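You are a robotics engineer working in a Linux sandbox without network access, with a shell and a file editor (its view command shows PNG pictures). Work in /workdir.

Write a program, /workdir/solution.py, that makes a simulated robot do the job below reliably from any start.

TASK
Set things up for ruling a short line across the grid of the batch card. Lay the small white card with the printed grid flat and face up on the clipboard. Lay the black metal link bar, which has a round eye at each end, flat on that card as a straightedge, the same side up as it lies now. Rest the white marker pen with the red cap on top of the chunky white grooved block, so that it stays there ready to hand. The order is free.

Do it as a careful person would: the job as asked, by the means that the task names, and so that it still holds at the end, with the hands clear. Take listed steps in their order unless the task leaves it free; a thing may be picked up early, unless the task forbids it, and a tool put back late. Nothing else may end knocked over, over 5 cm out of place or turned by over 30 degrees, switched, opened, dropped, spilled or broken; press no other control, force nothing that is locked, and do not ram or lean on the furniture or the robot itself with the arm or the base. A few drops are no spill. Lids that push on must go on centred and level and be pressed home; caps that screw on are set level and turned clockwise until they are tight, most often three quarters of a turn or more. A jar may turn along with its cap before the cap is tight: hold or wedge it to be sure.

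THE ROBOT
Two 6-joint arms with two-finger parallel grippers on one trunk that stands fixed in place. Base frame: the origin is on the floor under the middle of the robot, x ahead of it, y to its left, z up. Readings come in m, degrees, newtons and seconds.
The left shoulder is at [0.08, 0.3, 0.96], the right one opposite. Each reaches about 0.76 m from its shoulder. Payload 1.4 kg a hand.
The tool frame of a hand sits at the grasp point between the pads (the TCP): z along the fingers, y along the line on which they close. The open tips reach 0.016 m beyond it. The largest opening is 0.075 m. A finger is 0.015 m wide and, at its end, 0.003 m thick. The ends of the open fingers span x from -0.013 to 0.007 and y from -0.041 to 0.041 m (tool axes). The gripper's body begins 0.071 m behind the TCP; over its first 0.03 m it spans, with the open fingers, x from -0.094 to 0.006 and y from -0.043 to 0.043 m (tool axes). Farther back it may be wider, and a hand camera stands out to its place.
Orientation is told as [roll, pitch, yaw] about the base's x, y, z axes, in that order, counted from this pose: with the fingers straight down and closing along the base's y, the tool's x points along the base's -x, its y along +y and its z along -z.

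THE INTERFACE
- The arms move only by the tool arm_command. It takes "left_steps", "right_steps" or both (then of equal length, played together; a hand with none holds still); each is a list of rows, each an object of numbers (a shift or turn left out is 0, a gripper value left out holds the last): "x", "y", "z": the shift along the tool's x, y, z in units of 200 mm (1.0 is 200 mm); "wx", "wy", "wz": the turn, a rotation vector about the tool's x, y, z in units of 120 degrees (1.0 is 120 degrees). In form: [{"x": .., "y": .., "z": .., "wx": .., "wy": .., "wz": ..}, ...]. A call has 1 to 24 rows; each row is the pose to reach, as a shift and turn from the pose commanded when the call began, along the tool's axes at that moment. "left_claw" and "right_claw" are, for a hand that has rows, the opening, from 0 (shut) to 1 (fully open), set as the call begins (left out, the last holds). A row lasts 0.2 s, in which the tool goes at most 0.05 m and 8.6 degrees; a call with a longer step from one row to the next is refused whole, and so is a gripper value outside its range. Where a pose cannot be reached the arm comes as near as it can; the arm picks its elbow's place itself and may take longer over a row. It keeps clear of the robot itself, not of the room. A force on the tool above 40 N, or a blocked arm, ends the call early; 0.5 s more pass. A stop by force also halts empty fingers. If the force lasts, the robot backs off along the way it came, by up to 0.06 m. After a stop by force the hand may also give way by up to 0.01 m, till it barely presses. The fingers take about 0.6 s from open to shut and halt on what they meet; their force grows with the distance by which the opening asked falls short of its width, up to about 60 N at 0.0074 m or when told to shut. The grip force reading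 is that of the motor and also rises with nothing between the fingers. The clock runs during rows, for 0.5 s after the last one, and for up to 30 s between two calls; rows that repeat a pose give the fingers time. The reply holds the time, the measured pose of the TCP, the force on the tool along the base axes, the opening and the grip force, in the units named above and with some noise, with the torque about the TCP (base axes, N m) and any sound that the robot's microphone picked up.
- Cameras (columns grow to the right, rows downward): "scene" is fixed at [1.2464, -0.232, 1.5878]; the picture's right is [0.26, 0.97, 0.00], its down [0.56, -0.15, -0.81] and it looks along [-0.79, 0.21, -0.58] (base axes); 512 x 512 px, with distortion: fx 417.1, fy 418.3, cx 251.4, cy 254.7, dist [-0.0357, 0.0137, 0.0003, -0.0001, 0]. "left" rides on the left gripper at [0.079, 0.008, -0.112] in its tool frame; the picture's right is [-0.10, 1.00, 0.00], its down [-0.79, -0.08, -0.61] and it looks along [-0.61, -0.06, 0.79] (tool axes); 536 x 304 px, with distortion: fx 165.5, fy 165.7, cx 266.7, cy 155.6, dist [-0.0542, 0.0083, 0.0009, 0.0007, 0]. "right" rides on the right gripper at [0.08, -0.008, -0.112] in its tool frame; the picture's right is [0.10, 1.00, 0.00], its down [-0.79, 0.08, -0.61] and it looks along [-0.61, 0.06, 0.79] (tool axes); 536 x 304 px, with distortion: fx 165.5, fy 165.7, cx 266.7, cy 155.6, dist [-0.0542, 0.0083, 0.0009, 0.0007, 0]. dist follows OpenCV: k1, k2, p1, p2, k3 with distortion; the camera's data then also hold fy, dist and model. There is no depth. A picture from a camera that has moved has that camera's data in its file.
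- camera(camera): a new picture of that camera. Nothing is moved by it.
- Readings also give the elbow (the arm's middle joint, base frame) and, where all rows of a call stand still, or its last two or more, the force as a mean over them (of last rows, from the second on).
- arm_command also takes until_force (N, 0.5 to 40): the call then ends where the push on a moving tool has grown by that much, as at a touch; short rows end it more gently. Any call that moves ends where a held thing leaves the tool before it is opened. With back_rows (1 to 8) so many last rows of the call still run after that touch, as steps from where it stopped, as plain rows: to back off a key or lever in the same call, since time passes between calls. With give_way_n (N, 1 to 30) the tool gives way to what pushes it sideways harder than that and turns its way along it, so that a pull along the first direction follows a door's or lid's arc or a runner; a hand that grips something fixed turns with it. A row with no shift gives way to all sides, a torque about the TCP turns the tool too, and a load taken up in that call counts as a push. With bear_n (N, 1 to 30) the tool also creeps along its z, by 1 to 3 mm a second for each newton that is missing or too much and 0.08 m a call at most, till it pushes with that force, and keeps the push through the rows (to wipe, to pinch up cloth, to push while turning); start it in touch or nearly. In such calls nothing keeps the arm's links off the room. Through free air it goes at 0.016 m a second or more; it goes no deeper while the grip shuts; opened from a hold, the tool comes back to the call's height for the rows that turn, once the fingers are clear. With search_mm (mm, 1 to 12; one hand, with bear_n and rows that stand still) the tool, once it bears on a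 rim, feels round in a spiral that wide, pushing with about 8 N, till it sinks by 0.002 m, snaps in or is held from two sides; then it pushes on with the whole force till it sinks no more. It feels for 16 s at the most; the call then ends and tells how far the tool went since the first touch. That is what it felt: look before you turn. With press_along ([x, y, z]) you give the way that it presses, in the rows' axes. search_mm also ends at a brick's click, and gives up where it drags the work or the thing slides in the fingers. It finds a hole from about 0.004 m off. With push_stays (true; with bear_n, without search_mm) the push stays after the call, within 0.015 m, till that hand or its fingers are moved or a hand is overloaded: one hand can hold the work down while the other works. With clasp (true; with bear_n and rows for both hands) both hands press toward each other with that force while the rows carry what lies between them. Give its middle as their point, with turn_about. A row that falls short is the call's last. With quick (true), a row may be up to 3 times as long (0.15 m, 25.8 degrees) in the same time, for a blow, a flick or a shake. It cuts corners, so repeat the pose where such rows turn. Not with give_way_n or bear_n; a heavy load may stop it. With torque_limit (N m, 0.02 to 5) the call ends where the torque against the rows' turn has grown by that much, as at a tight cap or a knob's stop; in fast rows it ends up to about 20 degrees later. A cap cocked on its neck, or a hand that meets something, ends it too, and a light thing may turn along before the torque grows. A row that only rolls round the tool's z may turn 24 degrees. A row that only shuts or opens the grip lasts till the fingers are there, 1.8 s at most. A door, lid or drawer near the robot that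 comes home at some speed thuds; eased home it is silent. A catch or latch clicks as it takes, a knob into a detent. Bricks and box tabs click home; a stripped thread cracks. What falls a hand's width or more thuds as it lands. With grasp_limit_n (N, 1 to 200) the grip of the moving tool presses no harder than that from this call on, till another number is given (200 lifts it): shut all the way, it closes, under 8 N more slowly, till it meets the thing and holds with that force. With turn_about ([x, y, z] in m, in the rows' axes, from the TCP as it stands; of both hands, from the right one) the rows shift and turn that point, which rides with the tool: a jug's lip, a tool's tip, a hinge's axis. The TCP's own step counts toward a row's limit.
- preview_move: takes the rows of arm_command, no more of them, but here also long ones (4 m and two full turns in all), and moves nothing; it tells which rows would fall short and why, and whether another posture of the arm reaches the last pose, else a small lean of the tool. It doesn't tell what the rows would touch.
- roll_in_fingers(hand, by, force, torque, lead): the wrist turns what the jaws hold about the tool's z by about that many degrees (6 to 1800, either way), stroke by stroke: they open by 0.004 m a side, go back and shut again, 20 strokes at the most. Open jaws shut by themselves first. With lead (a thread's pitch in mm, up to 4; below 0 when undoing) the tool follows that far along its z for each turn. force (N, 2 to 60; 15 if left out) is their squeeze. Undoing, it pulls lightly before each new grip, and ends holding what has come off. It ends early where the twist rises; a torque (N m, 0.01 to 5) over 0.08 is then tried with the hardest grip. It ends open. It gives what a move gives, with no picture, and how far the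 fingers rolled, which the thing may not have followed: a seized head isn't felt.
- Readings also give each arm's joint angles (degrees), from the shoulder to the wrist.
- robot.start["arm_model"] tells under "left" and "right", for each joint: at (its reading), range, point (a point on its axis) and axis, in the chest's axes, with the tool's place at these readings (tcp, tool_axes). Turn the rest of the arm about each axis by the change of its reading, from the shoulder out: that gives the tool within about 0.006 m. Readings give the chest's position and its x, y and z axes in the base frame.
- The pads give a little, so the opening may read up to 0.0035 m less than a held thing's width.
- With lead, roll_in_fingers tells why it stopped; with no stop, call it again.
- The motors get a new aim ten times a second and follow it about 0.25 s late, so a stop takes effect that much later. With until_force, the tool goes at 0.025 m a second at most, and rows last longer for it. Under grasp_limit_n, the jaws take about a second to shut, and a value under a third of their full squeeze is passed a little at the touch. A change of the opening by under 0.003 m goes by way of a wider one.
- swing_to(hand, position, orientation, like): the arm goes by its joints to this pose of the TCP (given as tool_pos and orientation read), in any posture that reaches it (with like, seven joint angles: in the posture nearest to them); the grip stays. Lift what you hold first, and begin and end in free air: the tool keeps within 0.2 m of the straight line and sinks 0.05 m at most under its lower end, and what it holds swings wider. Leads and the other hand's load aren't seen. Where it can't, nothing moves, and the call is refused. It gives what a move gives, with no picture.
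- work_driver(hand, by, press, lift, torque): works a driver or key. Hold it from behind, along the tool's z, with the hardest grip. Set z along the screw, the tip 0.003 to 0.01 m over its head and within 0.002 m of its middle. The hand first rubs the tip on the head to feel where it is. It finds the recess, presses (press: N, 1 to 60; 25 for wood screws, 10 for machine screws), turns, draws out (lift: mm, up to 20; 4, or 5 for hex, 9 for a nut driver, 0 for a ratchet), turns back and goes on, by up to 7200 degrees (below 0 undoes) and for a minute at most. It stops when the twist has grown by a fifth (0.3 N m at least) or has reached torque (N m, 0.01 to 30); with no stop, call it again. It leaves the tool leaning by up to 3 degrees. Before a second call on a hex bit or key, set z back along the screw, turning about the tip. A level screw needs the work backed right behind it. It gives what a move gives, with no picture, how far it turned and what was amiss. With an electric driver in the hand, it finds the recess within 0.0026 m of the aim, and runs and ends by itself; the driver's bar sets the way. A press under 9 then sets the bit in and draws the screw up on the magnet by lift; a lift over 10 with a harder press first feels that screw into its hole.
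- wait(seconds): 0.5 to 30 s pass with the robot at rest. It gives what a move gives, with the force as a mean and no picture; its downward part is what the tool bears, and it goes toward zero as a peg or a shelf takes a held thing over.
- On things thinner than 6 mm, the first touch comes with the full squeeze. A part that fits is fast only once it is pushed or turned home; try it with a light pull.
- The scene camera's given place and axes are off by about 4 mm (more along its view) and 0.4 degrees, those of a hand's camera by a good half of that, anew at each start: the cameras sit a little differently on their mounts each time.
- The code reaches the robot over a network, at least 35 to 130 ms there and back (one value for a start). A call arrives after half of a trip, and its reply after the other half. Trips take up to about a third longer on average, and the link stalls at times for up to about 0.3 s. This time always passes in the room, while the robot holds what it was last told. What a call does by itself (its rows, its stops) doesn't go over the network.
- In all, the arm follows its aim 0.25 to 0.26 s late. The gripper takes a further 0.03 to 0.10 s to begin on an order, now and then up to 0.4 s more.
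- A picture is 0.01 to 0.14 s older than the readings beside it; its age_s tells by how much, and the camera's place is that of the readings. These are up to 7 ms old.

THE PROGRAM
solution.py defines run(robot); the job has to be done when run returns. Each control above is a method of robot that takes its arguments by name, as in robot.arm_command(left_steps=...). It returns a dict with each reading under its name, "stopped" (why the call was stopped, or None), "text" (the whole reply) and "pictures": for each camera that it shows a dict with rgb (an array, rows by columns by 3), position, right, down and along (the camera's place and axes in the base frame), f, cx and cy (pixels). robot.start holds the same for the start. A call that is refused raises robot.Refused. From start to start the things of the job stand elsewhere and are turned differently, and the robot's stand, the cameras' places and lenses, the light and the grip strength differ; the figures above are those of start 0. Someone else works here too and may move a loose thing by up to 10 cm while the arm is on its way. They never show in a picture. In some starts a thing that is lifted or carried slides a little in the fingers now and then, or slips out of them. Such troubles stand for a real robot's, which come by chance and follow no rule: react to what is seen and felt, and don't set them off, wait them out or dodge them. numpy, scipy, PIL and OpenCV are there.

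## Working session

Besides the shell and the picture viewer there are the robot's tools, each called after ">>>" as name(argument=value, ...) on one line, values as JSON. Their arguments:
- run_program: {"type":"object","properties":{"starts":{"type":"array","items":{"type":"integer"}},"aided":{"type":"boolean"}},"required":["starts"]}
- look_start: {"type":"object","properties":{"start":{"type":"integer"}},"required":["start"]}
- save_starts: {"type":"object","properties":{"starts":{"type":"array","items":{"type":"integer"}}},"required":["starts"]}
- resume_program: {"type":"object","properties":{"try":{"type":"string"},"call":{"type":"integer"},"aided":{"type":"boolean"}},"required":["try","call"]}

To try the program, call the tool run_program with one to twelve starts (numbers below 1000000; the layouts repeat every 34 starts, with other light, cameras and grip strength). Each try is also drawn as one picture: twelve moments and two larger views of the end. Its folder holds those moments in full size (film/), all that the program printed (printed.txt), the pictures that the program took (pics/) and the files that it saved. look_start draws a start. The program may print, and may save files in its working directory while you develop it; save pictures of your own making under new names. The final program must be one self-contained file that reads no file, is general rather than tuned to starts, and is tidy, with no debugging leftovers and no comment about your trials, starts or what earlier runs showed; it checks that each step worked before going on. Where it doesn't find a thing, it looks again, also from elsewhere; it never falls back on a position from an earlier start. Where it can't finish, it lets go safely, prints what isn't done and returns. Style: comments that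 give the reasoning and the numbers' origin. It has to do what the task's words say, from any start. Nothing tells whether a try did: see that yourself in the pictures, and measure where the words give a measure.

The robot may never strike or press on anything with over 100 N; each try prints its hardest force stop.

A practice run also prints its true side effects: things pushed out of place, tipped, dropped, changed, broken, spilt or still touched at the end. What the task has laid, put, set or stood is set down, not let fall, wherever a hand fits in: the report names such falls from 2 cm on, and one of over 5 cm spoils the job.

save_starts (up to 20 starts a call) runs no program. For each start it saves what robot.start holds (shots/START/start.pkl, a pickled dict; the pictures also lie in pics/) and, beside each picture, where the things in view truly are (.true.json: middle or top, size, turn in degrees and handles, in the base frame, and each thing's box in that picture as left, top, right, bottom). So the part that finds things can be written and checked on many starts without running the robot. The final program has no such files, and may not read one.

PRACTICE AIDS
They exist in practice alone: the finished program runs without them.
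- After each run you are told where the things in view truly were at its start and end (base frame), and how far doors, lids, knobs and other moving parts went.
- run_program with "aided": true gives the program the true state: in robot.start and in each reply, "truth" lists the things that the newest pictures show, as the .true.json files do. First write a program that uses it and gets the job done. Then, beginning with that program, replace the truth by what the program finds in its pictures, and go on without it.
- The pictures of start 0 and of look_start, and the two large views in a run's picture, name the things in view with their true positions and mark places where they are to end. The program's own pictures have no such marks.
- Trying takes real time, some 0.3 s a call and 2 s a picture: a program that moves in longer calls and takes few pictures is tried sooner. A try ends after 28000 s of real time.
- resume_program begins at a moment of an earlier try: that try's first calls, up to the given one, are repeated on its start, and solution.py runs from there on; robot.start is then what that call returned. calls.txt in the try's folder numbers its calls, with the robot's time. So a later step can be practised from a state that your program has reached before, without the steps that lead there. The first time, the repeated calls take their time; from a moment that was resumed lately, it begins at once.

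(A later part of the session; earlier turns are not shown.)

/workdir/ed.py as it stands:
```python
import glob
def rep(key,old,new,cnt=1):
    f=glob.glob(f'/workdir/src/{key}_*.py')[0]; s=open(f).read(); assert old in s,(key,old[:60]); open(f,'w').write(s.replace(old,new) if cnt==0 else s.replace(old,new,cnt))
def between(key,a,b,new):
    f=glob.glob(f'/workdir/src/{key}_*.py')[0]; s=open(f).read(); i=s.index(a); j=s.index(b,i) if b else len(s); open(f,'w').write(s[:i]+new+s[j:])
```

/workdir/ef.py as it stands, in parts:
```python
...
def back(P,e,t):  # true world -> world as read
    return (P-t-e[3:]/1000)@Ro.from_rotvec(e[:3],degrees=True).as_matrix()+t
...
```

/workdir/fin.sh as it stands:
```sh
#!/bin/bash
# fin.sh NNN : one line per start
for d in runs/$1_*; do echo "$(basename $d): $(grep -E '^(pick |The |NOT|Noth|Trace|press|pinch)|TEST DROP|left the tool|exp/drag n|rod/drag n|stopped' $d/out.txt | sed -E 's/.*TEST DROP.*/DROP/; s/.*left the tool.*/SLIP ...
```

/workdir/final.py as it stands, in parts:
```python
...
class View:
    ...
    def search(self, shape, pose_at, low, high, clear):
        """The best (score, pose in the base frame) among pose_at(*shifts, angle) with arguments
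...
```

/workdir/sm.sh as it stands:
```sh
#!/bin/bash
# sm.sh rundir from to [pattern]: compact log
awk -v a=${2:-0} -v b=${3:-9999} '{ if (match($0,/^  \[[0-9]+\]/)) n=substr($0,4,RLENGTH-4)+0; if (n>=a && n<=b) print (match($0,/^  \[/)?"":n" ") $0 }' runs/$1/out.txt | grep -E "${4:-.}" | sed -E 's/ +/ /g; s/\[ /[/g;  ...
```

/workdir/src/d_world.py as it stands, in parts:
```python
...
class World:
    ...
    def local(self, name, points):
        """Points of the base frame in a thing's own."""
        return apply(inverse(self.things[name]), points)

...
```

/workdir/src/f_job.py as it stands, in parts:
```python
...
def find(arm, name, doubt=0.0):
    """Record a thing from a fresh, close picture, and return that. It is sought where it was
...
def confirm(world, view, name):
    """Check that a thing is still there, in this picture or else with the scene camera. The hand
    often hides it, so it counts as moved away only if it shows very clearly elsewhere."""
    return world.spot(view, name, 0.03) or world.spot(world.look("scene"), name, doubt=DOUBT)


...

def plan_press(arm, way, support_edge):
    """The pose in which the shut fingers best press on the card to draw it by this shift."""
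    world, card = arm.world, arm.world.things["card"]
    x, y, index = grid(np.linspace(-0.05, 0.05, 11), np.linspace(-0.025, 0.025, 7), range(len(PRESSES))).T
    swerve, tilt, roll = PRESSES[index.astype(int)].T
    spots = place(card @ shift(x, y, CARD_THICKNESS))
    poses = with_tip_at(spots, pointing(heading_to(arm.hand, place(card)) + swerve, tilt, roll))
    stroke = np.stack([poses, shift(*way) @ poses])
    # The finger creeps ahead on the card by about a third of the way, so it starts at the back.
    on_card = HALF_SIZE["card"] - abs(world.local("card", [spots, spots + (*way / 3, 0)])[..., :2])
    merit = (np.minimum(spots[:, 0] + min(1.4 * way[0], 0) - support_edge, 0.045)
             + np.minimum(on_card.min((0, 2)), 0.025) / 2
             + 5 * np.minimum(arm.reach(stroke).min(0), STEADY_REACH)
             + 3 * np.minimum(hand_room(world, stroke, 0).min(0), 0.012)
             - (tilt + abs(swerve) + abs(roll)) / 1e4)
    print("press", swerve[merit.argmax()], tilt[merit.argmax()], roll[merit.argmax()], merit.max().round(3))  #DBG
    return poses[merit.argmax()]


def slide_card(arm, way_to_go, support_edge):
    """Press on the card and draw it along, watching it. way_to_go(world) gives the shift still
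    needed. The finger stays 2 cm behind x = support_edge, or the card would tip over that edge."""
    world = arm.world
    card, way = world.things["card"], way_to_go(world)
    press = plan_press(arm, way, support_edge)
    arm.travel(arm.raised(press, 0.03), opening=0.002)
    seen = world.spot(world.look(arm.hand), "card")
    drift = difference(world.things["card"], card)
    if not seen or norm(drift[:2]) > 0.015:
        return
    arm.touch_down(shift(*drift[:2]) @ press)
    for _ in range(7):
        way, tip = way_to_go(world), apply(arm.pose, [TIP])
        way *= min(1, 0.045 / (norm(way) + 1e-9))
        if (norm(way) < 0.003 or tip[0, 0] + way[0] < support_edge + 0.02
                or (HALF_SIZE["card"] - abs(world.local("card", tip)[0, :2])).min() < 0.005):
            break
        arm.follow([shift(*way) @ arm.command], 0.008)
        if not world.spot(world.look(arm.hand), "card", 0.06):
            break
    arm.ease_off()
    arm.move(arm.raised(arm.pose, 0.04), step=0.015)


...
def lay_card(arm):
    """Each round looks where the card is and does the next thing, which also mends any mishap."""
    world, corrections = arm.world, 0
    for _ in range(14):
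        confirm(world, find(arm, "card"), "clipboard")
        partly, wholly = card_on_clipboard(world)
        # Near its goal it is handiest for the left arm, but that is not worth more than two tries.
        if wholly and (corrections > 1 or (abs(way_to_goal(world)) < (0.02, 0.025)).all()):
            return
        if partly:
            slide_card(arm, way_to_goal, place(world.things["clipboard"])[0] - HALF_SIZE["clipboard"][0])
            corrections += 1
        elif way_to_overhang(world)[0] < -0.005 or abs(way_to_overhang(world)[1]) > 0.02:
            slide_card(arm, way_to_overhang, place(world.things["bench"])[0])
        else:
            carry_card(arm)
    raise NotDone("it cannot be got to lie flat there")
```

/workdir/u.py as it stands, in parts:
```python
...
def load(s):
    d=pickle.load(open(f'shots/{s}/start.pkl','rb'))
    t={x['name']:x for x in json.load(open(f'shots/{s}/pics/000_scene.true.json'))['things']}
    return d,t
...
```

```bash
cd /workdir && ./sm.sh 051_start1108 35 41 | cut -c1-150; python - <<'EOF'
from ed import *
rep('f','''        if (norm(way) < 0.003 or tip[0, 0] + way[0] < support_edge + 0.02
                or (HALF_SIZE["card"] - abs(world.local("card", tip)[0, :2])).min() < 0.005):
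            break
''','''        if norm(way) < 0.003 or tip[0, 0] + way[0] < support_edge + 0.02 or depth_on_card(world, tip, way) < 0.002:
            break
''')
rep('f','''def plan_press(arm''','''def depth_on_card(world, tips, way=(0, 0)):
    """How far inside the card's rim these fingertips are once they have drawn it by this shift:
    they creep ahead on it by about a third of the way."""
    return (HALF_SIZE["card"] - abs(world.local("card", tips + np.append(way, 0) / 3)[:, :2])).min(1)


def plan_press(arm''')
rep('f','''    # The finger creeps ahead on the card by about a third of the way, so it starts at the back.
    on_card = HALF_SIZE["card"] - abs(world.local("card", [spots, spots + (*way / 3, 0)])[..., :2])
''','')
rep('f','''np.minimum(on_card.min((0, 2)), 0.025) / 2''','''np.minimum(depth_on_card(world, spots), depth_on_card(world, spots, way)).clip(max=0.025) / 2''')
rep('f','''    for _ in range(14):
        confirm(world, find(arm, "card")''','''    for _ in range(20):
        confirm(world, find(arm, "card")''')
EOF
sed -n '/^def depth_on_card/,/^def way_to_overhang/p' src/f_job.py
```

```text
 [35] look right fit 0.46
35 spot card ok 0.62 [653 -297 900] -88 err [4 2] 0
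 [36] 73s slide_card/touch_down n7 [673 -314 924] lead [-0 -0 -9] 0 F [2 0 2] w 1 0 
 [37] 74s slide_card/touch_down n1 [675 -314 918] lead [-3 -0 -9] 1 F [4 0 2] w 1 0 
 [38] 74s slide_card/touch_down n1 [677 -314 918] lead [-7 0 -13] 2 F [6 1 3] w 1 0 
 [39] 76s slide_card/ease_off n3 [678 -313 918] lead [-0 -1 -0] 0 F [-6 -1 0] w 1 0 
 [40] 77s slide_card/move n5 [678 -313 955] lead [0 0 3] 0 F [-3 0 -2] w 1 0 
 [41] 82s look_at/travel/move n17 [594 -296 991] lead [-1 -1 8] 1 F [12 0 3] w 74 0 
def depth_on_card(world, tips, way=(0, 0)):
    """How far inside the card's rim these fingertips are once they have drawn it by this shift:
    they creep ahead on it by about a third of the way."""
    return (HALF_SIZE["card"] - abs(world.local("card", tips + np.append(way, 0) / 3)[:, :2])).min(1)


def plan_press(arm, way, support_edge):
    """The pose in which the shut fingers best press on the card to draw it by this shift."""
    world, card = arm.world, arm.world.things["card"]
    x, y, index = grid(np.linspace(-0.05, 0.05, 11), np.linspace(-0.025, 0.025, 7), range(len(PRESSES))).T
    swerve, tilt, roll = PRESSES[index.astype(int)].T
    spots = place(card @ shift(x, y, CARD_THICKNESS))
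    poses = with_tip_at(spots, pointing(heading_to(arm.hand, place(card)) + swerve, tilt, roll))
    stroke = np.stack([poses, shift(*way) @ poses])
    merit = (np.minimum(spots[:, 0] + min(1.4 * way[0], 0) - support_edge, 0.045)
             + np.minimum(depth_on_card(world, spots), depth_on_card(world, spots, way)).clip(max=0.025) / 2
             + 5 * np.minimum(arm.reach(stroke).min(0), STEADY_REACH)
             + 3 * np.minimum(hand_room(world, stroke, 0).min(0), 0.012)
             - (tilt + abs(swerve) + abs(roll)) / 1e4)
    print("press", swerve[merit.argmax()], tilt[merit.argmax()], roll[merit.argmax()], merit.max().round(3))  #DBG
    return poses[merit.argmax()]


def slide_card(arm, way_to_go, support_edge):
    """Press on the card and draw it along, watching it. way_to_go(world) gives the shift still
    needed. The finger stays 2 cm behind x = support_edge, or the card would tip over that edge."""
    world = arm.world
    card, way = world.things["card"], way_to_go(world)
    press = plan_press(arm, way, support_edge)
    arm.travel(arm.raised(press, 0.03), opening=0.002)
    seen = world.spot(world.look(arm.hand), "card")
    drift = difference(world.things["card"], card)
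    if not seen or norm(drift[:2]) > 0.015:
        return
    arm.touch_down(shift(*drift[:2]) @ press)
    for _ in range(7):
        way, tip = way_to_go(world), apply(arm.pose, [TIP])
        way *= min(1, 0.045 / (norm(way) + 1e-9))
        if norm(way) < 0.003 or tip[0, 0] + way[0] < support_edge + 0.02 or depth_on_card(world, tip, way) < 0.002:
            break
        arm.follow([shift(*way) @ arm.command], 0.008)
        if not world.spot(world.look(arm.hand), "card", 0.06):
            break
    arm.ease_off()
    arm.move(arm.raised(arm.pose, 0.04), step=0.015)


def way_to_overhang(world):
```

>>> run_program(starts=[1108,1112,1113,1114,1115,1116,1117,1118,1119,1120,1121,1122], aided=true)

```text
start 1108: the program ran to its end; ended at 383 s after 203 calls; force stops 0; side effects: none; picture: runs/052_start1108/film.png
truly, at the start (base frame, m): index card middle [0.679, -0.301, 0.901], turned -87.0 degrees; clipboard middle [0.686, -0.013, 0.91], turned 2.0 degrees; link arm middle [0.602, 0.39, 0.907], turned -10.0 degrees; marker pen middle [0.741, 0.297, 0.909], turned -9.0 degrees; white nest block middle [0.695, 0.204, 0.935], turned 0.0 degrees; red tag middle [0.543, -0.095, 0.879], turned 0.0 degrees; black link arm bush middle [0.644, 0.382, 0.92], slid to 0.0 (shut 0.0, open 0.01); near fixture clamp middle [0.637, -0.537, 1.013], turned to 31.0 degrees (shut 0.0, open 95.0); round sensor connector middle [0.785, -0.195, 0.907], turned 9.0 degrees; near fixture swing stop middle [0.77, -0.413, 1.043], turned to -90.0 degrees (shut -90.0, open 0.0)
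truly, at the end (base frame, m): index card middle [0.658, 0.003, 0.906], turned -35.0 degrees; clipboard middle [0.684, -0.015, 0.91], turned 2.0 degrees; link arm middle [0.651, 0.01, 0.914], turned -35.0 degrees; marker pen middle [0.688, 0.183, 0.969], turned 0.0 degrees; white nest block middle [0.695, 0.205, 0.935], turned 0.0 degrees; red tag middle [0.543, -0.095, 0.879], turned 0.0 degrees; near fixture clamp middle [0.637, -0.537, 1.013], turned to 31.0 degrees (shut 0.0, open 95.0)
truly, parts that move: black link arm bush slides from 0 (shut) to 10 (open) mm: 0 at the start, 0 to 0 on the way, 0 at the end; near fixture clamp turns from 0 (shut) to 95 (open) degrees: 31 at the start, 31 to 31 on the way, 31 at the end; near fixture swing stop turns from -90 (shut) to 0 (open) degrees: -90 at the start, -90 to -90 on the way, -90 at the end

start 1112: the program ran to its end; ended at 277 s after 138 calls; force stops 0; side effects: none; picture: runs/052_start1112/film.png
truly, at the start (base frame, m): index card middle [0.592, -0.254, 0.901], turned -128.0 degrees; clipboard middle [0.636, 0.037, 0.91], turned 2.0 degrees; link arm middle [0.607, 0.415, 0.907], turned 0.0 degrees; marker pen middle [0.586, 0.351, 0.909], turned 16.0 degrees; white nest block middle [0.645, 0.254, 0.935], turned 0.0 degrees; red tag middle [0.493, -0.045, 0.879], turned 0.0 degrees; black link arm bush middle [0.65, 0.415, 0.92], slid to 0.0 (shut 0.0, open 0.01); near fixture clamp middle [0.587, -0.487, 1.013], turned to 31.0 degrees (shut 0.0, open 95.0); near fixture swing stop middle [0.72, -0.363, 1.043], turned to -90.0 degrees (shut -90.0, open 0.0); round sensor connector middle [0.735, -0.145, 0.907], turned 9.0 degrees; sensor lead middle [0.781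, -0.45, 0.931]; thin grey lead middle [0.794, 0.165, 0.906]
truly, at the end (base frame, m): index card middle [0.605, 0.052, 0.906], turned -40.0 degrees; clipboard middle [0.633, 0.034, 0.91], turned 2.0 degrees; link arm middle [0.618, 0.043, 0.914], turned -40.0 degrees; marker pen middle [0.638, 0.233, 0.969], turned 1.0 degrees; white nest block middle [0.645, 0.254, 0.935], turned 0.0 degrees; near fixture clamp middle [0.587, -0.487, 1.013], turned to 31.0 degrees (shut 0.0, open 95.0); red tag middle [0.493, -0.045, 0.879], turned 0.0 degrees; near fixture swing stop middle [0.72, -0.363, 1.043], turned to -90.0 degrees (shut -90.0, open 0.0)
truly, parts that move: black link arm bush slides from 0 (shut) to 10 (open) mm: 0 at the start, 0 to 0 on the way, 0 at the end; near fixture clamp turns from 0 (shut) to 95 (open) degrees: 31 at the start, 31 to 31 on the way, 31 at the end; near fixture swing stop turns from -90 (shut) to 0 (open) degrees: -90 at the start, -90 to -90 on the way, -90 at the end

start 1113: the program ran to its end; ended at 314 s after 154 calls; force stops 0; side effects: none; picture: runs/052_start1113/film.png
truly, at the start (base frame, m): index card middle [0.53, -0.31, 0.901], turned -108.0 degrees; clipboard middle [0.586, 0.037, 0.91], turned 2.0 degrees; link arm middle [0.681, 0.409, 0.907], turned 49.0 degrees; marker pen middle [0.516, 0.364, 0.909], turned 5.0 degrees; white nest block middle [0.595, 0.254, 0.935], turned 0.0 degrees; near fixture clamp middle [0.537, -0.487, 1.013], turned to 31.0 degrees (shut 0.0, open 95.0); red tag middle [0.443, -0.045, 0.879], turned 0.0 degrees; near fixture swing stop middle [0.67, -0.363, 1.043], turned to -90.0 degrees (shut -90.0, open 0.0); black link arm bush middle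 [0.709, 0.441, 0.92], slid to 0.0 (shut 0.0, open 0.01); purple nutrunner bit middle [0.496, -0.8, 0.889], turned to 0.0 degrees (shut 0.0, open 360.0); sensor lead middle [0.731, -0.45, 0.931]
truly, at the end (base frame, m): index card middle [0.556, 0.066, 0.906], turned -29.0 degrees; clipboard middle [0.585, 0.036, 0.91], turned 2.0 degrees; link arm middle [0.558, 0.062, 0.914], turned -30.0 degrees; marker pen middle [0.594, 0.231, 0.969], turned 0.0 degrees; white nest block middle [0.595, 0.254, 0.935], turned 0.0 degrees; near fixture clamp middle [0.537, -0.487, 1.013], turned to 31.0 degrees (shut 0.0, open 95.0); red tag middle [0.443, -0.045, 0.879], turned 0.0 degrees; near fixture swing stop middle [0.67, -0.363, 1.043], turned to -90.0 degrees (shut -90.0, open 0.0); black link arm bush middle [0.595, 0.04, 0.927], slid to 0.0 (shut 0.0, open 0.01); round sensor connector middle [0.684, -0.146, 0.907], turned 10.0 degrees
truly, parts that move: near fixture clamp turns from 0 (shut) to 95 (open) degrees: 31 at the start, 31 to 31 on the way, 31 at the end; near fixture swing stop turns from -90 (shut) to 0 (open) degrees: -90 at the start, -90 to -90 on the way, -90 at the end; black link arm bush slides from 0 (shut) to 10 (open) mm: 0 at the start, 0 to 0 on the way, 0 at the end; purple nutrunner bit turns from 0 (shut) to 360 (open) degrees: 0 at the start, 0 to 0 on the way, 0 at the end

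start 1114: the program ran to its end; ended at 288 s after 142 calls; force stops 0; side effects: none; picture: runs/052_start1114/film.png
truly, at the start (base frame, m): index card middle [0.601, -0.288, 0.901], turned 102.0 degrees; clipboard middle [0.636, -0.013, 0.91], turned 2.0 degrees; link arm middle [0.652, 0.386, 0.907], turned 1.0 degrees; marker pen middle [0.638, 0.298, 0.909], turned 177.0 degrees; white nest block middle [0.645, 0.204, 0.935], turned 0.0 degrees; red tag middle [0.493, -0.095, 0.879], turned 0.0 degrees; black link arm bush middle [0.695, 0.387, 0.92], slid to 0.0 (shut 0.0, open 0.01); near fixture clamp middle [0.587, -0.537, 1.013], turned to 31.0 degrees (shut 0.0, open 95.0); round sensor connector middle [0.735, -0.195, 0.907], turned 9.0 degrees; near fixture swing stop middle [0.72, -0.413, 1.043], turned to -90.0 degrees (shut -90.0, open 0.0); sensor lead middle [0.781, -0.5, 0.931]; thin grey lead middle [0.794, 0.115, 0.906]
truly, at the end (base frame, m): index card middle [0.607, 0.013, 0.906], turned 141.0 degrees; clipboard middle [0.634, -0.014, 0.91], turned 2.0 degrees; link arm middle [0.612, 0.008, 0.914], turned -38.0 degrees; marker pen middle [0.649, 0.185, 0.969], turned 180.0 degrees; white nest block middle [0.645, 0.204, 0.935], turned 0.0 degrees; red tag middle [0.493, -0.095, 0.879], turned 0.0 degrees; near fixture clamp middle [0.587, -0.537, 1.013], turned to 31.0 degrees (shut 0.0, open 95.0); near fixture swing stop middle [0.72, -0.413, 1.043], turned to -90.0 degrees (shut -90.0, open 0.0)
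truly, parts that move: black link arm bush slides from 0 (shut) to 10 (open) mm: 0 at the start, 0 to 0 on the way, 0 at the end; near fixture clamp turns from 0 (shut) to 95 (open) degrees: 31 at the start, 31 to 31 on the way, 31 at the end; near fixture swing stop turns from -90 (shut) to 0 (open) degrees: -90 at the start, -90 to -90 on the way, -90 at the end

start 1115: the program ran to its end; ended at 265 s after 137 calls; force stops 0; side effects: none; picture: runs/052_start1115/film.png
truly, at the start (base frame, m): index card middle [0.608, -0.364, 0.901], turned 59.0 degrees; clipboard middle [0.636, -0.012, 0.91], turned 2.0 degrees; link arm middle [0.546, 0.371, 0.907], turned 171.0 degrees; marker pen middle [0.649, 0.307, 0.909], turned 178.0 degrees; white nest block middle [0.588, 0.217, 0.935], turned 7.0 degrees; black link arm bush middle [0.503, 0.377, 0.92], slid to 0.0 (shut 0.0, open 0.01); near fixture clamp middle [0.587, -0.537, 1.013], turned to 31.0 degrees (shut 0.0, open 95.0); near fixture swing stop middle [0.72, -0.413, 1.043], turned to -90.0 degrees (shut -90.0, open 0.0); red tag middle [0.493, -0.095, 0.879], turned 0.0 degrees; purple nutrunner bit middle [0.546, -0.85, 0.889], turned to 0.0 degrees (shut 0.0, open 360.0); sensor lead middle [0.781, -0.5, 0.931]
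truly, at the end (base frame, m): index card middle [0.609, 0.004, 0.906], turned 146.0 degrees; clipboard middle [0.634, -0.014, 0.91], turned 2.0 degrees; link arm middle [0.61, 0.002, 0.914], turned 145.0 degrees; marker pen middle [0.589, 0.198, 0.969], turned -174.0 degrees; white nest block middle [0.588, 0.217, 0.935], turned 7.0 degrees; red tag middle [0.493, -0.095, 0.879], turned 0.0 degrees; near fixture clamp middle [0.587, -0.537, 1.013], turned to 31.0 degrees (shut 0.0, open 95.0); black link arm bush middle [0.575, 0.027, 0.927], slid to 0.0 (shut 0.0, open 0.01); near fixture swing stop middle [0.72, -0.413, 1.043], turned to -90.0 degrees (shut -90.0, open 0.0)
truly, parts that move: black link arm bush slides from 0 (shut) to 10 (open) mm: 0 at the start, 0 to 0 on the way, 0 at the end; near fixture clamp turns from 0 (shut) to 95 (open) degrees: 31 at the start, 31 to 31 on the way, 31 at the end; near fixture swing stop turns from -90 (shut) to 0 (open) degrees: -90 at the start, -90 to -90 on the way, -90 at the end; purple nutrunner bit turns from 0 (shut) to 360 (open) degrees: 0 at the start, 0 to 0 on the way, 0 at the end

start 1116: the program ran to its end; ended at 297 s after 152 calls; force stops 0; side effects: none; picture: runs/052_start1116/film.png
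truly, at the start (base frame, m): index card middle [0.548, -0.361, 0.901], turned 172.0 degrees; clipboard middle [0.586, -0.063, 0.91], turned 2.0 degrees; link arm middle [0.527, 0.315, 0.907], turned 152.0 degrees; marker pen middle [0.67, 0.275, 0.909], turned -138.0 degrees; white nest block middle [0.595, 0.154, 0.935], turned 0.0 degrees; black link arm bush middle [0.489, 0.336, 0.92], slid to 0.0 (shut 0.0, open 0.01); near fixture clamp middle [0.537, -0.587, 1.013], turned to 31.0 degrees (shut 0.0, open 95.0); near fixture swing stop middle [0.67, -0.463, 1.043], turned to -90.0 degrees (shut -90.0, open 0.0); red tag middle [0.443, -0.145, 0.879], turned 0.0 degrees; sensor lead middle [0.731, -0.55, 0.931]; thin grey lead middle [0.744, 0.065, 0.906]; round sensor connector middle [0.685, -0.245, 0.907], turned 9.0 degrees
truly, at the end (base frame, m): index card middle [0.56, -0.045, 0.906], turned 150.0 degrees; clipboard middle [0.582, -0.061, 0.91], turned 2.0 degrees; link arm middle [0.558, -0.045, 0.914], turned 149.0 degrees; marker pen middle [0.572, 0.131, 0.969], turned 177.0 degrees; white nest block middle [0.595, 0.154, 0.935], turned 0.0 degrees; red tag middle [0.443, -0.145, 0.879], turned 0.0 degrees; near fixture clamp middle [0.537, -0.587, 1.013], turned to 31.0 degrees (shut 0.0, open 95.0); black link arm bush middle [0.521, -0.023, 0.927], slid to 0.0 (shut 0.0, open 0.01); near fixture swing stop middle [0.67, -0.463, 1.043], turned to -90.0 degrees (shut -90.0, open 0.0); round sensor connector middle [0.677, -0.247, 0.907], turned 8.0 degrees
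truly, parts that move: black link arm bush slides from 0 (shut) to 10 (open) mm: 0 at the start, 0 to 0 on the way, 0 at the end; near fixture clamp turns from 0 (shut) to 95 (open) degrees: 31 at the start, 31 to 31 on the way, 31 at the end; near fixture swing stop turns from -90 (shut) to 0 (open) degrees: -90 at the start, -90 to -90 on the way, -90 at the end

start 1117: the program ran to its end; ended at 428 s after 204 calls; force stops 0; side effects: none; picture: runs/052_start1117/film.png
truly, at the start (base frame, m): index card middle [0.587, -0.317, 0.901], turned -121.0 degrees; clipboard middle [0.636, -0.063, 0.91], turned 2.0 degrees; link arm middle [0.702, 0.308, 0.907], turned 177.0 degrees; marker pen middle [0.577, 0.279, 0.909], turned 56.0 degrees; white nest block middle [0.645, 0.154, 0.935], turned 0.0 degrees; red tag middle [0.493, -0.145, 0.879], turned 0.0 degrees; black link arm bush middle [0.659, 0.31, 0.92], slid to 0.0 (shut 0.0, open 0.01); round sensor connector middle [0.735, -0.245, 0.907], turned 9.0 degrees; near fixture clamp middle [0.587, -0.587, 1.013], turned to 31.0 degrees (shut 0.0, open 95.0); near fixture swing stop middle [0.72, -0.463, 1.043], turned to -90.0 degrees (shut -90.0, open 0.0)
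truly, at the end (base frame, m): index card middle [0.609, -0.051, 0.906], turned -39.0 degrees; clipboard middle [0.632, -0.067, 0.91], turned 2.0 degrees; link arm middle [0.615, -0.058, 0.914], turned 141.0 degrees; marker pen middle [0.638, 0.131, 0.969], turned 0.0 degrees; white nest block middle [0.645, 0.154, 0.935], turned 0.0 degrees; red tag middle [0.493, -0.145, 0.879], turned 0.0 degrees; near fixture clamp middle [0.587, -0.587, 1.013], turned to 31.0 degrees (shut 0.0, open 95.0); black link arm bush middle [0.581, -0.031, 0.927], slid to 0.0 (shut 0.0, open 0.01); near fixture swing stop middle [0.72, -0.463, 1.043], turned to -90.0 degrees (shut -90.0, open 0.0)
truly, parts that move: black link arm bush slides from 0 (shut) to 10 (open) mm: 0 at the start, 0 to 0 on the way, 0 at the end; near fixture clamp turns from 0 (shut) to 95 (open) degrees: 31 at the start, 31 to 31 on the way, 31 at the end; near fixture swing stop turns from -90 (shut) to 0 (open) degrees: -90 at the start, -90 to -90 on the way, -90 at the end

start 1118: the program ran to its end; ended at 317 s after 162 calls; force stops 0; side effects: none; picture: runs/052_start1118/film.png
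truly, at the start (base frame, m): index card middle [0.624, -0.326, 0.901], turned 89.0 degrees; clipboard middle [0.686, 0.037, 0.91], turned 2.0 degrees; link arm middle [0.59, 0.372, 0.907], turned 65.0 degrees; marker pen middle [0.73, 0.342, 0.909], turned -6.0 degrees; white nest block middle [0.695, 0.254, 0.935], turned 0.0 degrees; black link arm bush middle [0.608, 0.411, 0.92], slid to 0.0 (shut 0.0, open 0.01); red tag middle [0.543, -0.045, 0.879], turned 0.0 degrees; near fixture clamp middle [0.637, -0.487, 1.013], turned to 31.0 degrees (shut 0.0, open 95.0); near fixture swing stop middle [0.77, -0.363, 1.043], turned to -90.0 degrees (shut -90.0, open 0.0); round sensor connector middle [0.785, -0.145, 0.907], turned 9.0 degrees
truly, at the end (base frame, m): index card middle [0.658, 0.058, 0.906], turned 140.0 degrees; clipboard middle [0.683, 0.035, 0.91], turned 2.0 degrees; link arm middle [0.665, 0.052, 0.914], turned -33.0 degrees; marker pen middle [0.691, 0.234, 0.968], turned 0.0 degrees; white nest block middle [0.695, 0.255, 0.935], turned 0.0 degrees; near fixture clamp middle [0.637, -0.487, 1.013], turned to 31.0 degrees (shut 0.0, open 95.0); red tag middle [0.543, -0.045, 0.879], turned 0.0 degrees
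truly, parts that move: black link arm bush slides from 0 (shut) to 10 (open) mm: 0 at the start, 0 to 0 on the way, 0 at the end; near fixture clamp turns from 0 (shut) to 95 (open) degrees: 31 at the start, 31 to 31 on the way, 31 at the end; near fixture swing stop turns from -90 (shut) to 0 (open) degrees: -90 at the start, -90 to -90 on the way, -90 at the end

start 1119: the program ran to its end; ended at 288 s after 141 calls; force stops 0; side effects: none; picture: runs/052_start1119/film.png
truly, at the start (base frame, m): index card middle [0.538, -0.38, 0.901], turned -113.0 degrees; clipboard middle [0.586, -0.063, 0.91], turned 2.0 degrees; link arm middle [0.509, 0.327, 0.907], turned -23.0 degrees; marker pen middle [0.57, 0.25, 0.909], turned 0.0 degrees; white nest block middle [0.595, 0.154, 0.935], turned 0.0 degrees; black link arm bush middle [0.549, 0.31, 0.92], slid to 0.0 (shut 0.0, open 0.01); near fixture clamp middle [0.537, -0.587, 1.013], turned to 31.0 degrees (shut 0.0, open 95.0); near fixture swing stop middle [0.67, -0.463, 1.043], turned to -90.0 degrees (shut -90.0, open 0.0); red tag middle [0.443, -0.145, 0.879], turned 0.0 degrees; sensor lead middle [0.731, -0.55, 0.931]; purple nutrunner bit middle [0.496, -0.9, 0.889], turned to 0.0 degrees (shut 0.0, open 360.0); thin grey lead middle [0.744, 0.065, 0.906]; round sensor connector middle [0.685, -0.245, 0.907], turned 9.0 degrees
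truly, at the end (base frame, m): index card middle [0.552, -0.051, 0.906], turned -33.0 degrees; clipboard middle [0.583, -0.071, 0.91], turned 2.0 degrees; link arm middle [0.554, -0.054, 0.914], turned -33.0 degrees; marker pen middle [0.598, 0.131, 0.969], turned 0.0 degrees; white nest block middle [0.595, 0.154, 0.935], turned 0.0 degrees; red tag middle [0.443, -0.145, 0.879], turned 0.0 degrees; near fixture clamp middle [0.537, -0.587, 1.013], turned to 31.0 degrees (shut 0.0, open 95.0); black link arm bush middle [0.591, -0.078, 0.927], slid to 0.0 (shut 0.0, open 0.01); near fixture swing stop middle [0.67, -0.463, 1.043], turned to -90.0 degrees (shut -90.0, open 0.0); round sensor connector middle [0.682, -0.252, 0.907], turned 9.0 degrees
truly, parts that move: black link arm bush slides from 0 (shut) to 10 (open) mm: 0 at the start, 0 to 0 on the way, 0 at the end; near fixture clamp turns from 0 (shut) to 95 (open) degrees: 31 at the start, 31 to 31 on the way, 31 at the end; near fixture swing stop turns from -90 (shut) to 0 (open) degrees: -90 at the start, -90 to -90 on the way, -90 at the end; purple nutrunner bit turns from 0 (shut) to 360 (open) degrees: 0 at the start, 0 to 0 on the way, 0 at the end

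start 1120: the program ran to its end; ended at 284 s after 154 calls; force stops 0; side effects: none; picture: runs/052_start1120/film.png
truly, at the start (base frame, m): index card middle [0.553, -0.286, 0.901], turned -9.0 degrees; clipboard middle [0.636, -0.012, 0.91], turned 2.0 degrees; link arm middle [0.596, 0.374, 0.907], turned 0.0 degrees; marker pen middle [0.62, 0.3, 0.909], turned 0.0 degrees; white nest block middle [0.614, 0.22, 0.935], turned -4.0 degrees; red tag middle [0.493, -0.095, 0.879], turned 0.0 degrees; black link arm bush middle [0.639, 0.374, 0.92], slid to 0.0 (shut 0.0, open 0.01); near fixture clamp middle [0.587, -0.537, 1.013], turned to 31.0 degrees (shut 0.0, open 95.0); round sensor connector middle [0.732, -0.176, 0.911], turned 7.0 degrees; near fixture swing stop middle [0.72, -0.413, 1.043], turned to -90.0 degrees (shut -90.0, open 0.0); thin grey lead middle [0.79, 0.129, 0.906]; sensor lead middle [0.781, -0.5, 0.931]
truly, at the end (base frame, m): index card middle [0.608, 0.013, 0.906], turned -22.0 degrees; clipboard middle [0.633, -0.012, 0.91], turned 3.0 degrees; link arm middle [0.615, 0.01, 0.914], turned -22.0 degrees; marker pen middle [0.613, 0.199, 0.969], turned -4.0 degrees; white nest block middle [0.614, 0.22, 0.935], turned -4.0 degrees; red tag middle [0.493, -0.095, 0.879], turned 0.0 degrees; near fixture clamp middle [0.587, -0.537, 1.013], turned to 31.0 degrees (shut 0.0, open 95.0); near fixture swing stop middle [0.72, -0.413, 1.043], turned to -90.0 degrees (shut -90.0, open 0.0)
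truly, parts that move: black link arm bush slides from 0 (shut) to 10 (open) mm: 0 at the start, 0 to 0 on the way, 0 at the end; near fixture clamp turns from 0 (shut) to 95 (open) degrees: 31 at the start, 31 to 31 on the way, 31 at the end; near fixture swing stop turns from -90 (shut) to 0 (open) degrees: -90 at the start, -90 to -90 on the way, -90 at the end

start 1121: the program ran to its end; ended at 370 s after 183 calls; force stops 0; side effects: none; picture: runs/052_start1121/film.png
truly, at the start (base frame, m): index card middle [0.633, -0.254, 0.901], turned -177.0 degrees; clipboard middle [0.686, -0.013, 0.91], turned 2.0 degrees; link arm middle [0.711, 0.375, 0.907], turned 146.0 degrees; marker pen middle [0.585, 0.332, 0.909], turned 74.0 degrees; white nest block middle [0.695, 0.204, 0.935], turned 0.0 degrees; red tag middle [0.543, -0.095, 0.879], turned 0.0 degrees; black link arm bush middle [0.675, 0.399, 0.92], slid to 0.0 (shut 0.0, open 0.01); near fixture clamp middle [0.637, -0.537, 1.013], turned to 31.0 degrees (shut 0.0, open 95.0); round sensor connector middle [0.785, -0.195, 0.907], turned 9.0 degrees; near fixture swing stop middle [0.77, -0.413, 1.043], turned to -90.0 degrees (shut -90.0, open 0.0)
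truly, at the end (base frame, m): index card middle [0.665, 0.02, 0.906], turned 168.0 degrees; clipboard middle [0.683, -0.013, 0.91], turned 3.0 degrees; link arm middle [0.673, 0.016, 0.914], turned 158.0 degrees; marker pen middle [0.689, 0.183, 0.969], turned 1.0 degrees; white nest block middle [0.695, 0.204, 0.935], turned 0.0 degrees; red tag middle [0.543, -0.095, 0.879], turned 0.0 degrees; near fixture clamp middle [0.637, -0.537, 1.013], turned to 31.0 degrees (shut 0.0, open 95.0)
truly, parts that move: black link arm bush slides from 0 (shut) to 10 (open) mm: 0 at the start, 0 to 0 on the way, 0 at the end; near fixture clamp turns from 0 (shut) to 95 (open) degrees: 31 at the start, 31 to 31 on the way, 31 at the end; near fixture swing stop turns from -90 (shut) to 0 (open) degrees: -90 at the start, -90 to -90 on the way, -90 at the end

start 1122: the program ran to its end; ended at 265 s after 141 calls; force stops 0; side effects: none; picture: runs/052_start1122/film.png
truly, at the start (base frame, m): index card middle [0.512, -0.403, 0.901], turned -42.0 degrees; clipboard middle [0.586, -0.063, 0.91], turned 2.0 degrees; link arm middle [0.605, 0.343, 0.907], turned 4.0 degrees; marker pen middle [0.615, 0.266, 0.909], turned 173.0 degrees; white nest block middle [0.595, 0.154, 0.935], turned 0.0 degrees; near fixture clamp middle [0.537, -0.587, 1.013], turned to 31.0 degrees (shut 0.0, open 95.0); black link arm bush middle [0.648, 0.346, 0.92], slid to 0.0 (shut 0.0, open 0.01); near fixture swing stop middle [0.67, -0.463, 1.043], turned to -90.0 degrees (shut -90.0, open 0.0); red tag middle [0.443, -0.145, 0.879], turned 0.0 degrees; sensor lead middle [0.731, -0.55, 0.931]; thin grey lead middle [0.744, 0.065, 0.906]; purple nutrunner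 bit middle [0.496, -0.9, 0.889], turned to 0.0 degrees (shut 0.0, open 360.0); round sensor connector middle [0.685, -0.245, 0.907], turned 9.0 degrees
truly, at the end (base frame, m): index card middle [0.564, -0.048, 0.906], turned -38.0 degrees; clipboard middle [0.586, -0.063, 0.91], turned 2.0 degrees; link arm middle [0.566, -0.049, 0.914], turned -39.0 degrees; marker pen middle [0.594, 0.138, 0.969], turned 180.0 degrees; white nest block middle [0.595, 0.155, 0.935], turned 0.0 degrees; red tag middle [0.443, -0.145, 0.879], turned 0.0 degrees; near fixture clamp middle [0.537, -0.587, 1.013], turned to 31.0 degrees (shut 0.0, open 95.0); near fixture swing stop middle [0.67, -0.463, 1.043], turned to -90.0 degrees (shut -90.0, open 0.0); black link arm bush middle [0.6, -0.076, 0.926], slid to 0.0 (shut 0.0, open 0.01); round sensor connector middle [0.684, -0.245, 0.907], turned 10.0 degrees
truly, parts that move: near fixture clamp turns from 0 (shut) to 95 (open) degrees: 31 at the start, 31 to 31 on the way, 31 at the end; black link arm bush slides from 0 (shut) to 10 (open) mm: 0 at the start, 0 to 0 on the way, 0 at the end; near fixture swing stop turns from -90 (shut) to 0 (open) degrees: -90 at the start, -90 to -90 on the way, -90 at the end; purple nutrunner bit turns from 0 (shut) to 360 (open) degrees: 0 at the start, 0 to 0 on the way, 0 at the end
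```

```bash
cd /workdir && ./fin.sh 052
```

```text
052_start1108: p p p p P l3f l3f l3f m2f c+ l+ m+ 
052_start1112: p P l0f m0f c+ l+ m+ 
052_start1113: p P m0f l15f drag115 l0f c+ m+ l+ 
052_start1114: p P l0f m0f c+ l+ m+ 
052_start1115: p P l0f m0f c+ l+ m+ 
052_start1116: p P l0f m5f c+ l+ m+ 
052_start1117: p P l0f l0f l0f l0f l0f m0f c+ l+ m+ 
052_start1118: p p P l2f m2f c+ l+ m+ 
052_start1119: p P l0f m0f c+ l+ m+ 
052_start1120: p P l0f l1f m0f c+ l+ m+ 
052_start1121: p P p l6f m0f c+ l+ m+ 
052_start1122: p P l0f m0f c+ l+ m+ 
```

```bash
cd /workdir && ./sm.sh 052_start1117 60 170 'spot link|pick |TRUE link|take|look |left the' | cut -c1-130 | head -70; echo; ./sm.sh 052_start1108 100 165 'spot link|pick |TRUE link|take|look |left the' | cut -c1-130 | head -40
```

```text
 [61] look right fit 0.57
 [65] look left fit 0.58
 [68] look left fit 0.56
 [72] look left fit 0.58
 [75] look left fit 0.46
 [78] look left fit 0.57
78 spot link ok 0.77 [691 312 900] 177 err [-10 4] 0
78 pick link 0 final_places [11 -0 15] 0 48.0
 [81] look left fit 0.56
81 spot link ok 0.76 [693 312 900] 177 err [-9 4] -0
 [88] 186s pick_up/take/grip n4 [683 314 912] lead [-3 -3 -16] 1 F [-6 0 1] w 30 8 
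 [93] look left fit 0.52
93 TRUE link=[0.703, 0.311, 0.907] y175 t0
93 spot link ok 0.75 [688 314 900] 175 err [-14 3] -0
93 pick link 0 final_places [11 -0 15] 0 48.0
 [96] look left fit 0.59
96 spot link ok 0.62 [688 315 900] 175 err [-14 4] 0
 [103] 220s pick_up/take/grip n4 [679 318 911] lead [-3 -0 -16] 1 F [0 -1 3] w 31 10 
 [108] look left fit 0.53
108 TRUE link=[0.704, 0.313, 0.907] y173 t0
108 spot link ok 0.71 [689 316 900] 173 err [-14 3] 0
108 pick link 0 final_places [11 -0 15] 0 48.0
 [111] look left fit 0.57
111 spot link ok 0.67 [692 319 900] 171 err [-11 6] -2
 [117] 255s pick_up/take/grip n4 [681 320 913] lead [-2 0 -12] 1 F [-6 0 1] w 31 10 
 [122] look left fit 0.53
122 TRUE link=[0.705, 0.315, 0.907] y172 t0
122 spot link ok 0.72 [690 318 900] 171 err [-14 3] -1
122 pick link 0 final_places [11 -0 15] 0 48.0
 [125] look left fit 0.62
125 spot link ok 0.77 [696 318 900] 172 err [-8 3] 0
 [131] 289s pick_up/take/grip n4 [684 321 914] lead [-2 -0 -13] 1 F [-6 0 1] w 31 10 
 [136] look left fit 0.55
136 TRUE link=[0.706, 0.317, 0.907] y170 t0
136 spot link ok 0.73 [692 320 900] 171 err [-13 3] 1
136 pick link 0 final_places [11 -0 15] 0 48.0
 [139] look left fit 0.52
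139 spot link ok 0.68 [700 319 900] 170 err [-5 2] 0
 [145] 325s pick_up/take/grip n4 [695 322 915] lead [-6 -0 -14] 2 F [-2 -1 2] w 20 13 
 [149] look left fit 0.48
149 TRUE link=[0.581, -0.079, 0.939] y140 t2
 [160] look left fit 0.49
160 TRUE link=[0.615, -0.058, 0.914] y141 t0
160 spot link ok 0.77 [622 -59 904] 140 err [7 -1] -1
 [163] look left fit 0.61
 [164] look scene fit 0.60
 [166] look scene fit 0.61
 [169] look left fit 0.61

 [107] look right fit 0.58
 [111] look left fit 0.57
 [114] look left fit 0.54
 [118] look left fit 0.55
 [121] look left fit 0.48
 [124] look left fit 0.57
124 spot link ok 0.78 [602 392 900] -10 err [0 2] 0
124 pick link 3 final_places [-9 -0 16] 5 51.0
 [127] look left fit 0.56
127 spot link ok 0.55 [618 385 900] -11 err [16 -4] -1
 [130] look left fit 0.54
130 spot link ok 0.84 [601 392 900] -10 err [-0 2] 0
130 pick link 3 final_places [-9 -0 16] 5 51.0
 [133] look left fit 0.54
133 spot link ok 0.54 [620 384 900] -6 err [18 -5] 4
 [136] look left fit 0.55
136 spot link ok 0.85 [601 392 900] -10 err [-0 2] 0
136 pick link 3 final_places [-9 -0 16] 5 51.0
 [139] look left fit 0.55
139 spot link ok 0.56 [617 386 900] -10 err [15 -3] -0
 [148] 289s pick_up/take/grip n4 [611 387 916] lead [-3 0 -13] 1 F [0 -1 3] w 20 8 
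 [152] look left fit 0.47
152 TRUE link=[0.618, -0.011, 0.939] y-35 t4
```

```bash
cd /workdir && ./sm.sh 052_start1112 68 105 'spot (link|card)|pick |TRUE (link|card)|take|look |left the|touch_down|ease|settle|set_down' | cut -c1-150 | head -50
```

```text
 [70] look left fit 0.58
 [73] look left fit 0.49
73 spot card ok 0.78 [608 49 904] -41 err [3 -2] -1
 [76] look left fit 0.52
76 spot link ok 0.87 [606 416 900] 1 err [-0 1] 1
76 pick link 0 final_places [1 0 16] 0 42.0
 [79] look left fit 0.54
79 spot link ok 0.77 [606 416 900] -0 err [-0 1] -0
 [80] 181s pick_up/touch_down n9 [608 417 916] lead [-0 0 -0] 0 F [5 0 1] w 56 0 
 [81] 182s pick_up/touch_down n1 [608 417 916] lead [-0 0 -5] 0 F [6 2 5] w 56 0 
 [82] 182s pick_up/touch_down n1 [608 416 916] lead [-0 0 -9] 0 F [3 0 5] w 56 0 
 [83] 183s pick_up/touch_down n1 [608 416 915] lead [-0 0 -14] 0 F [5 2 7] w 56 0 
 [84] 187s pick_up/take/grip n4 [610 416 915] lead [-3 0 -14] 1 F [-6 -2 2] w 20 15 
 [88] look left fit 0.47
88 TRUE link=[0.58, 0.022, 0.937] y-40 t1
88 spot card ok 0.73 [609 49 904] -40 err [4 -2] 0
 [89] 198s set_down/move n5 [605 49 952] lead [3 0 -0] 0 F [-11 4 -4] w 19 12 
 [90] 199s set_down/settle/nudge n3 [610 48 940] lead [3 0 -4] 0 F [2 0 3] w 19 12 
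 [91] 200s set_down/touch_down n3 [613 47 928] lead [0 1 -6] 0 F [2 -2 2] w 19 11 
 [92] 201s set_down/touch_down n1 [618 45 928] lead [-5 4 -11] 2 F [8 -3 4] w 19 12 
 [93] 202s set_down/touch_down n1 [618 45 927] lead [-6 5 -15] 2 F [8 -3 4] w 19 12 
 [94] 203s set_down/ease_off n3 [618 44 928] lead [0 0 -0] 0 F [5 -2 2] w 19 12 
 [95] 205s attempt/set_down/grip n4 [618 44 928] lead [0 0 -0] 0 F [4 -1 1] w 32 0 
 [96] 207s set_down/nudge n10 [610 48 963] lead [1 0 14] 1 F [1 0 -2] w 32 0 
 [99] look left fit 0.50
99 TRUE link=[0.618, 0.043, 0.914] y-40 t0
99 spot link ok 0.82 [623 41 904] -40 err [5 -1] -0
99 spot card ok 0.57 [610 51 904] -38 err [5 -0] 2
 [102] look left fit 0.65
 [105] look left fit 0.67
105 pick marker 0 final_places [-4 0 17] -5 39.0
```

```bash
cd /workdir && cat > gs.py <<'EOF'
import glob,pickle,sys,re,numpy as np
rows=[]; offs=[]
for d in sorted(sum([glob.glob(f'runs/{n}_*') for n in sys.argv[1:]],[])):
    try: L=pickle.load(open(d+'/log.pkl','rb')); txt=open(d+'/out.txt').read().split('\n')
    except Exception: continue
    if 'truth' not in L[0][2]: continue
    def truth(i,name):
        for n,k,r in L[i::-1]:
            if n in('camera','start'):
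                for t in r.get('truth',[]):
                    if t['name']==name: return t
    pick=None
    for l in txt:
        if l.startswith('pick '): pick=l
        if 'take/grip' in l and pick and re.match(r'pick link \d',pick):
            i=int(re.match(r' *\[(\d+)',l)[1]); P=np.array(re.findall(r'n\d+ \[([^]]*)\]',l)[0].split(),float); w=float(re.search(r' w ([\d.]+)',l)[1])
            t=truth(i,'link arm'); a=np.radians(t['yaw']); v=P[:2]-np.array(t['centre'][:2])*1000
            g=np.array(re.findall(r'\[([^]]*)\]',pick)[0].split(),float); lean,tilt=map(float,pick.split(']')[1].split())
            away=np.cos(a-np.arctan2(P[1]-300,P[0]-60))
            rows.append((int(away>0),tilt,round(v@[np.cos(a),np.sin(a)]),round(g[0]),round(w),d[5:].replace('_start',':')))
    c,l=truth(len(L)-1,'index card'),truth(len(L)-1,'link arm'); v=(np.subtract(l['centre'],c['centre'])*1000)[:2]; a=np.radians((c['yaw']+90)%180-90)
    offs.append((v@[np.cos(a),np.sin(a)],v@[-np.sin(a),np.cos(a)],abs((l['yaw']+90)%360-90-0)<90))
for e in(0,1):
    R=[r for r in rows if r[0]==e and abs(r[3])<25]; print('eye away' if e else 'eye near',len(R),'mean err',np.mean([r[2]-r[3] for r in R]).round(1),np.std([r[2]-r[3] for r in R]).round(1))
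    print(' '.join(f'{r[2]}/{r[1]:.0f}:{r[4]}' for r in sorted(R,key=lambda r:-r[2])[:32]))
o=np.array(offs); o=o[np.hypot(o[:,0],o[:,1])<30]
for e in(0,1): q=o[o[:,2]==e]; print(e,len(q),q.mean(0).round(1),q.std(0).round(1),q.min(0).round(),q.max(0).round())
EOF
python gs.py 040 041 042 043 044 046 047 048 051 052; W=1 python ov.py 052_start1108:130,133 >/dev/null 2>&1; cat ov.py | head -30
```

```text
eye near 30 mean err -1.7 6.4
24/48:32 23/48:32 21/48:31 19/48:31 17/48:21 11/45:20 11/39:20 11/51:20 11/39:20 11/48:20 11/51:21 10/48:22 9/42:20 8/51:21 8/48:20 8/51:21 7/45:20 7/45:20 7/36:20 7/33:20 6/48:20 6/45:20 6/48:20 5/42:20 5/39:20 5/48:20 5/45:20 3/51:20 -1/45:20 -6/42:19
eye away 41 mean err 3.7 4.3
11/18:22 10/51:21 9/51:20 9/51:21 9/36:20 8/48:20 7/51:20 6/45:18 6/42:21 6/42:21 6/45:20 6/39:43 6/39:21 6/51:20 5/45:20 5/51:20 5/36:20 5/42:20 5/42:20 4/51:21 4/42:20 4/42:20 4/48:20 4/45:20 3/45:20 3/45:20 3/39:20 3/51:20 2/39:32 2/45:20 2/45:20 1/42:20
0 22 [ 1.8 -0.9  0. ] [4.6 1.8 0. ] [-10.  -5.   0.] [9. 2. 0.]
1 32 [ 4.2 -0.3  1. ] [5.5 1.9 0. ] [-10.  -4.   1.] [16.  5.  1.]
# ov.py run:call[:name] ... : pictures with the registered landmarks (green), finds (yellow) and truth (magenta)
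import os
from harness import *
exec(source('abcd'))
from u import save,tile
ims=[]; C={}; K=float(os.environ.get('K',1))
for a in sys.argv[1:]:
    r,cs=a.split(':'); L=C.setdefault(r,pickle.load(open(f'runs/{r}/log.pkl','rb')))
    for c in cs.split(','):
        n,k,rep=L[int(c)]; p=rep['pictures'][k['camera']]; v=View(p); im=cv2.resize(np.asarray(p['rgb']),None,fx=K,fy=K,interpolation=cv2.INTER_CUBIC)
        def dr(name,pose,col):
            for q in v.outline(SHAPES[name].edges,inverse(k['pose'])@pose)[0]: cv2.circle(im,tuple(np.int32((q+.5)*K).tolist()),1,col,-1)
        if not os.environ.get('RAW'):
            for m in('bench','clipboard','block'):
                if m in k['things']: dr(m,k['things'][m],(0,255,0))
            for m,sc,P in k['finds']: dr(m,P,(255,255,0))
        if k['camera']!='scene': im=np.ascontiguousarray(im[::-1,::-1])
        else: im=cv2.resize(im[int(200*K):int(440*K),:int(460*K)],(int(536*K),int(304*K)))
        cv2.putText(im,f'{r}:{c}',(3,14),0,.5,(255,255,0),1); ims.append(im)
save('v/a.png',tile(ims,int(os.environ.get('W',3))))
```

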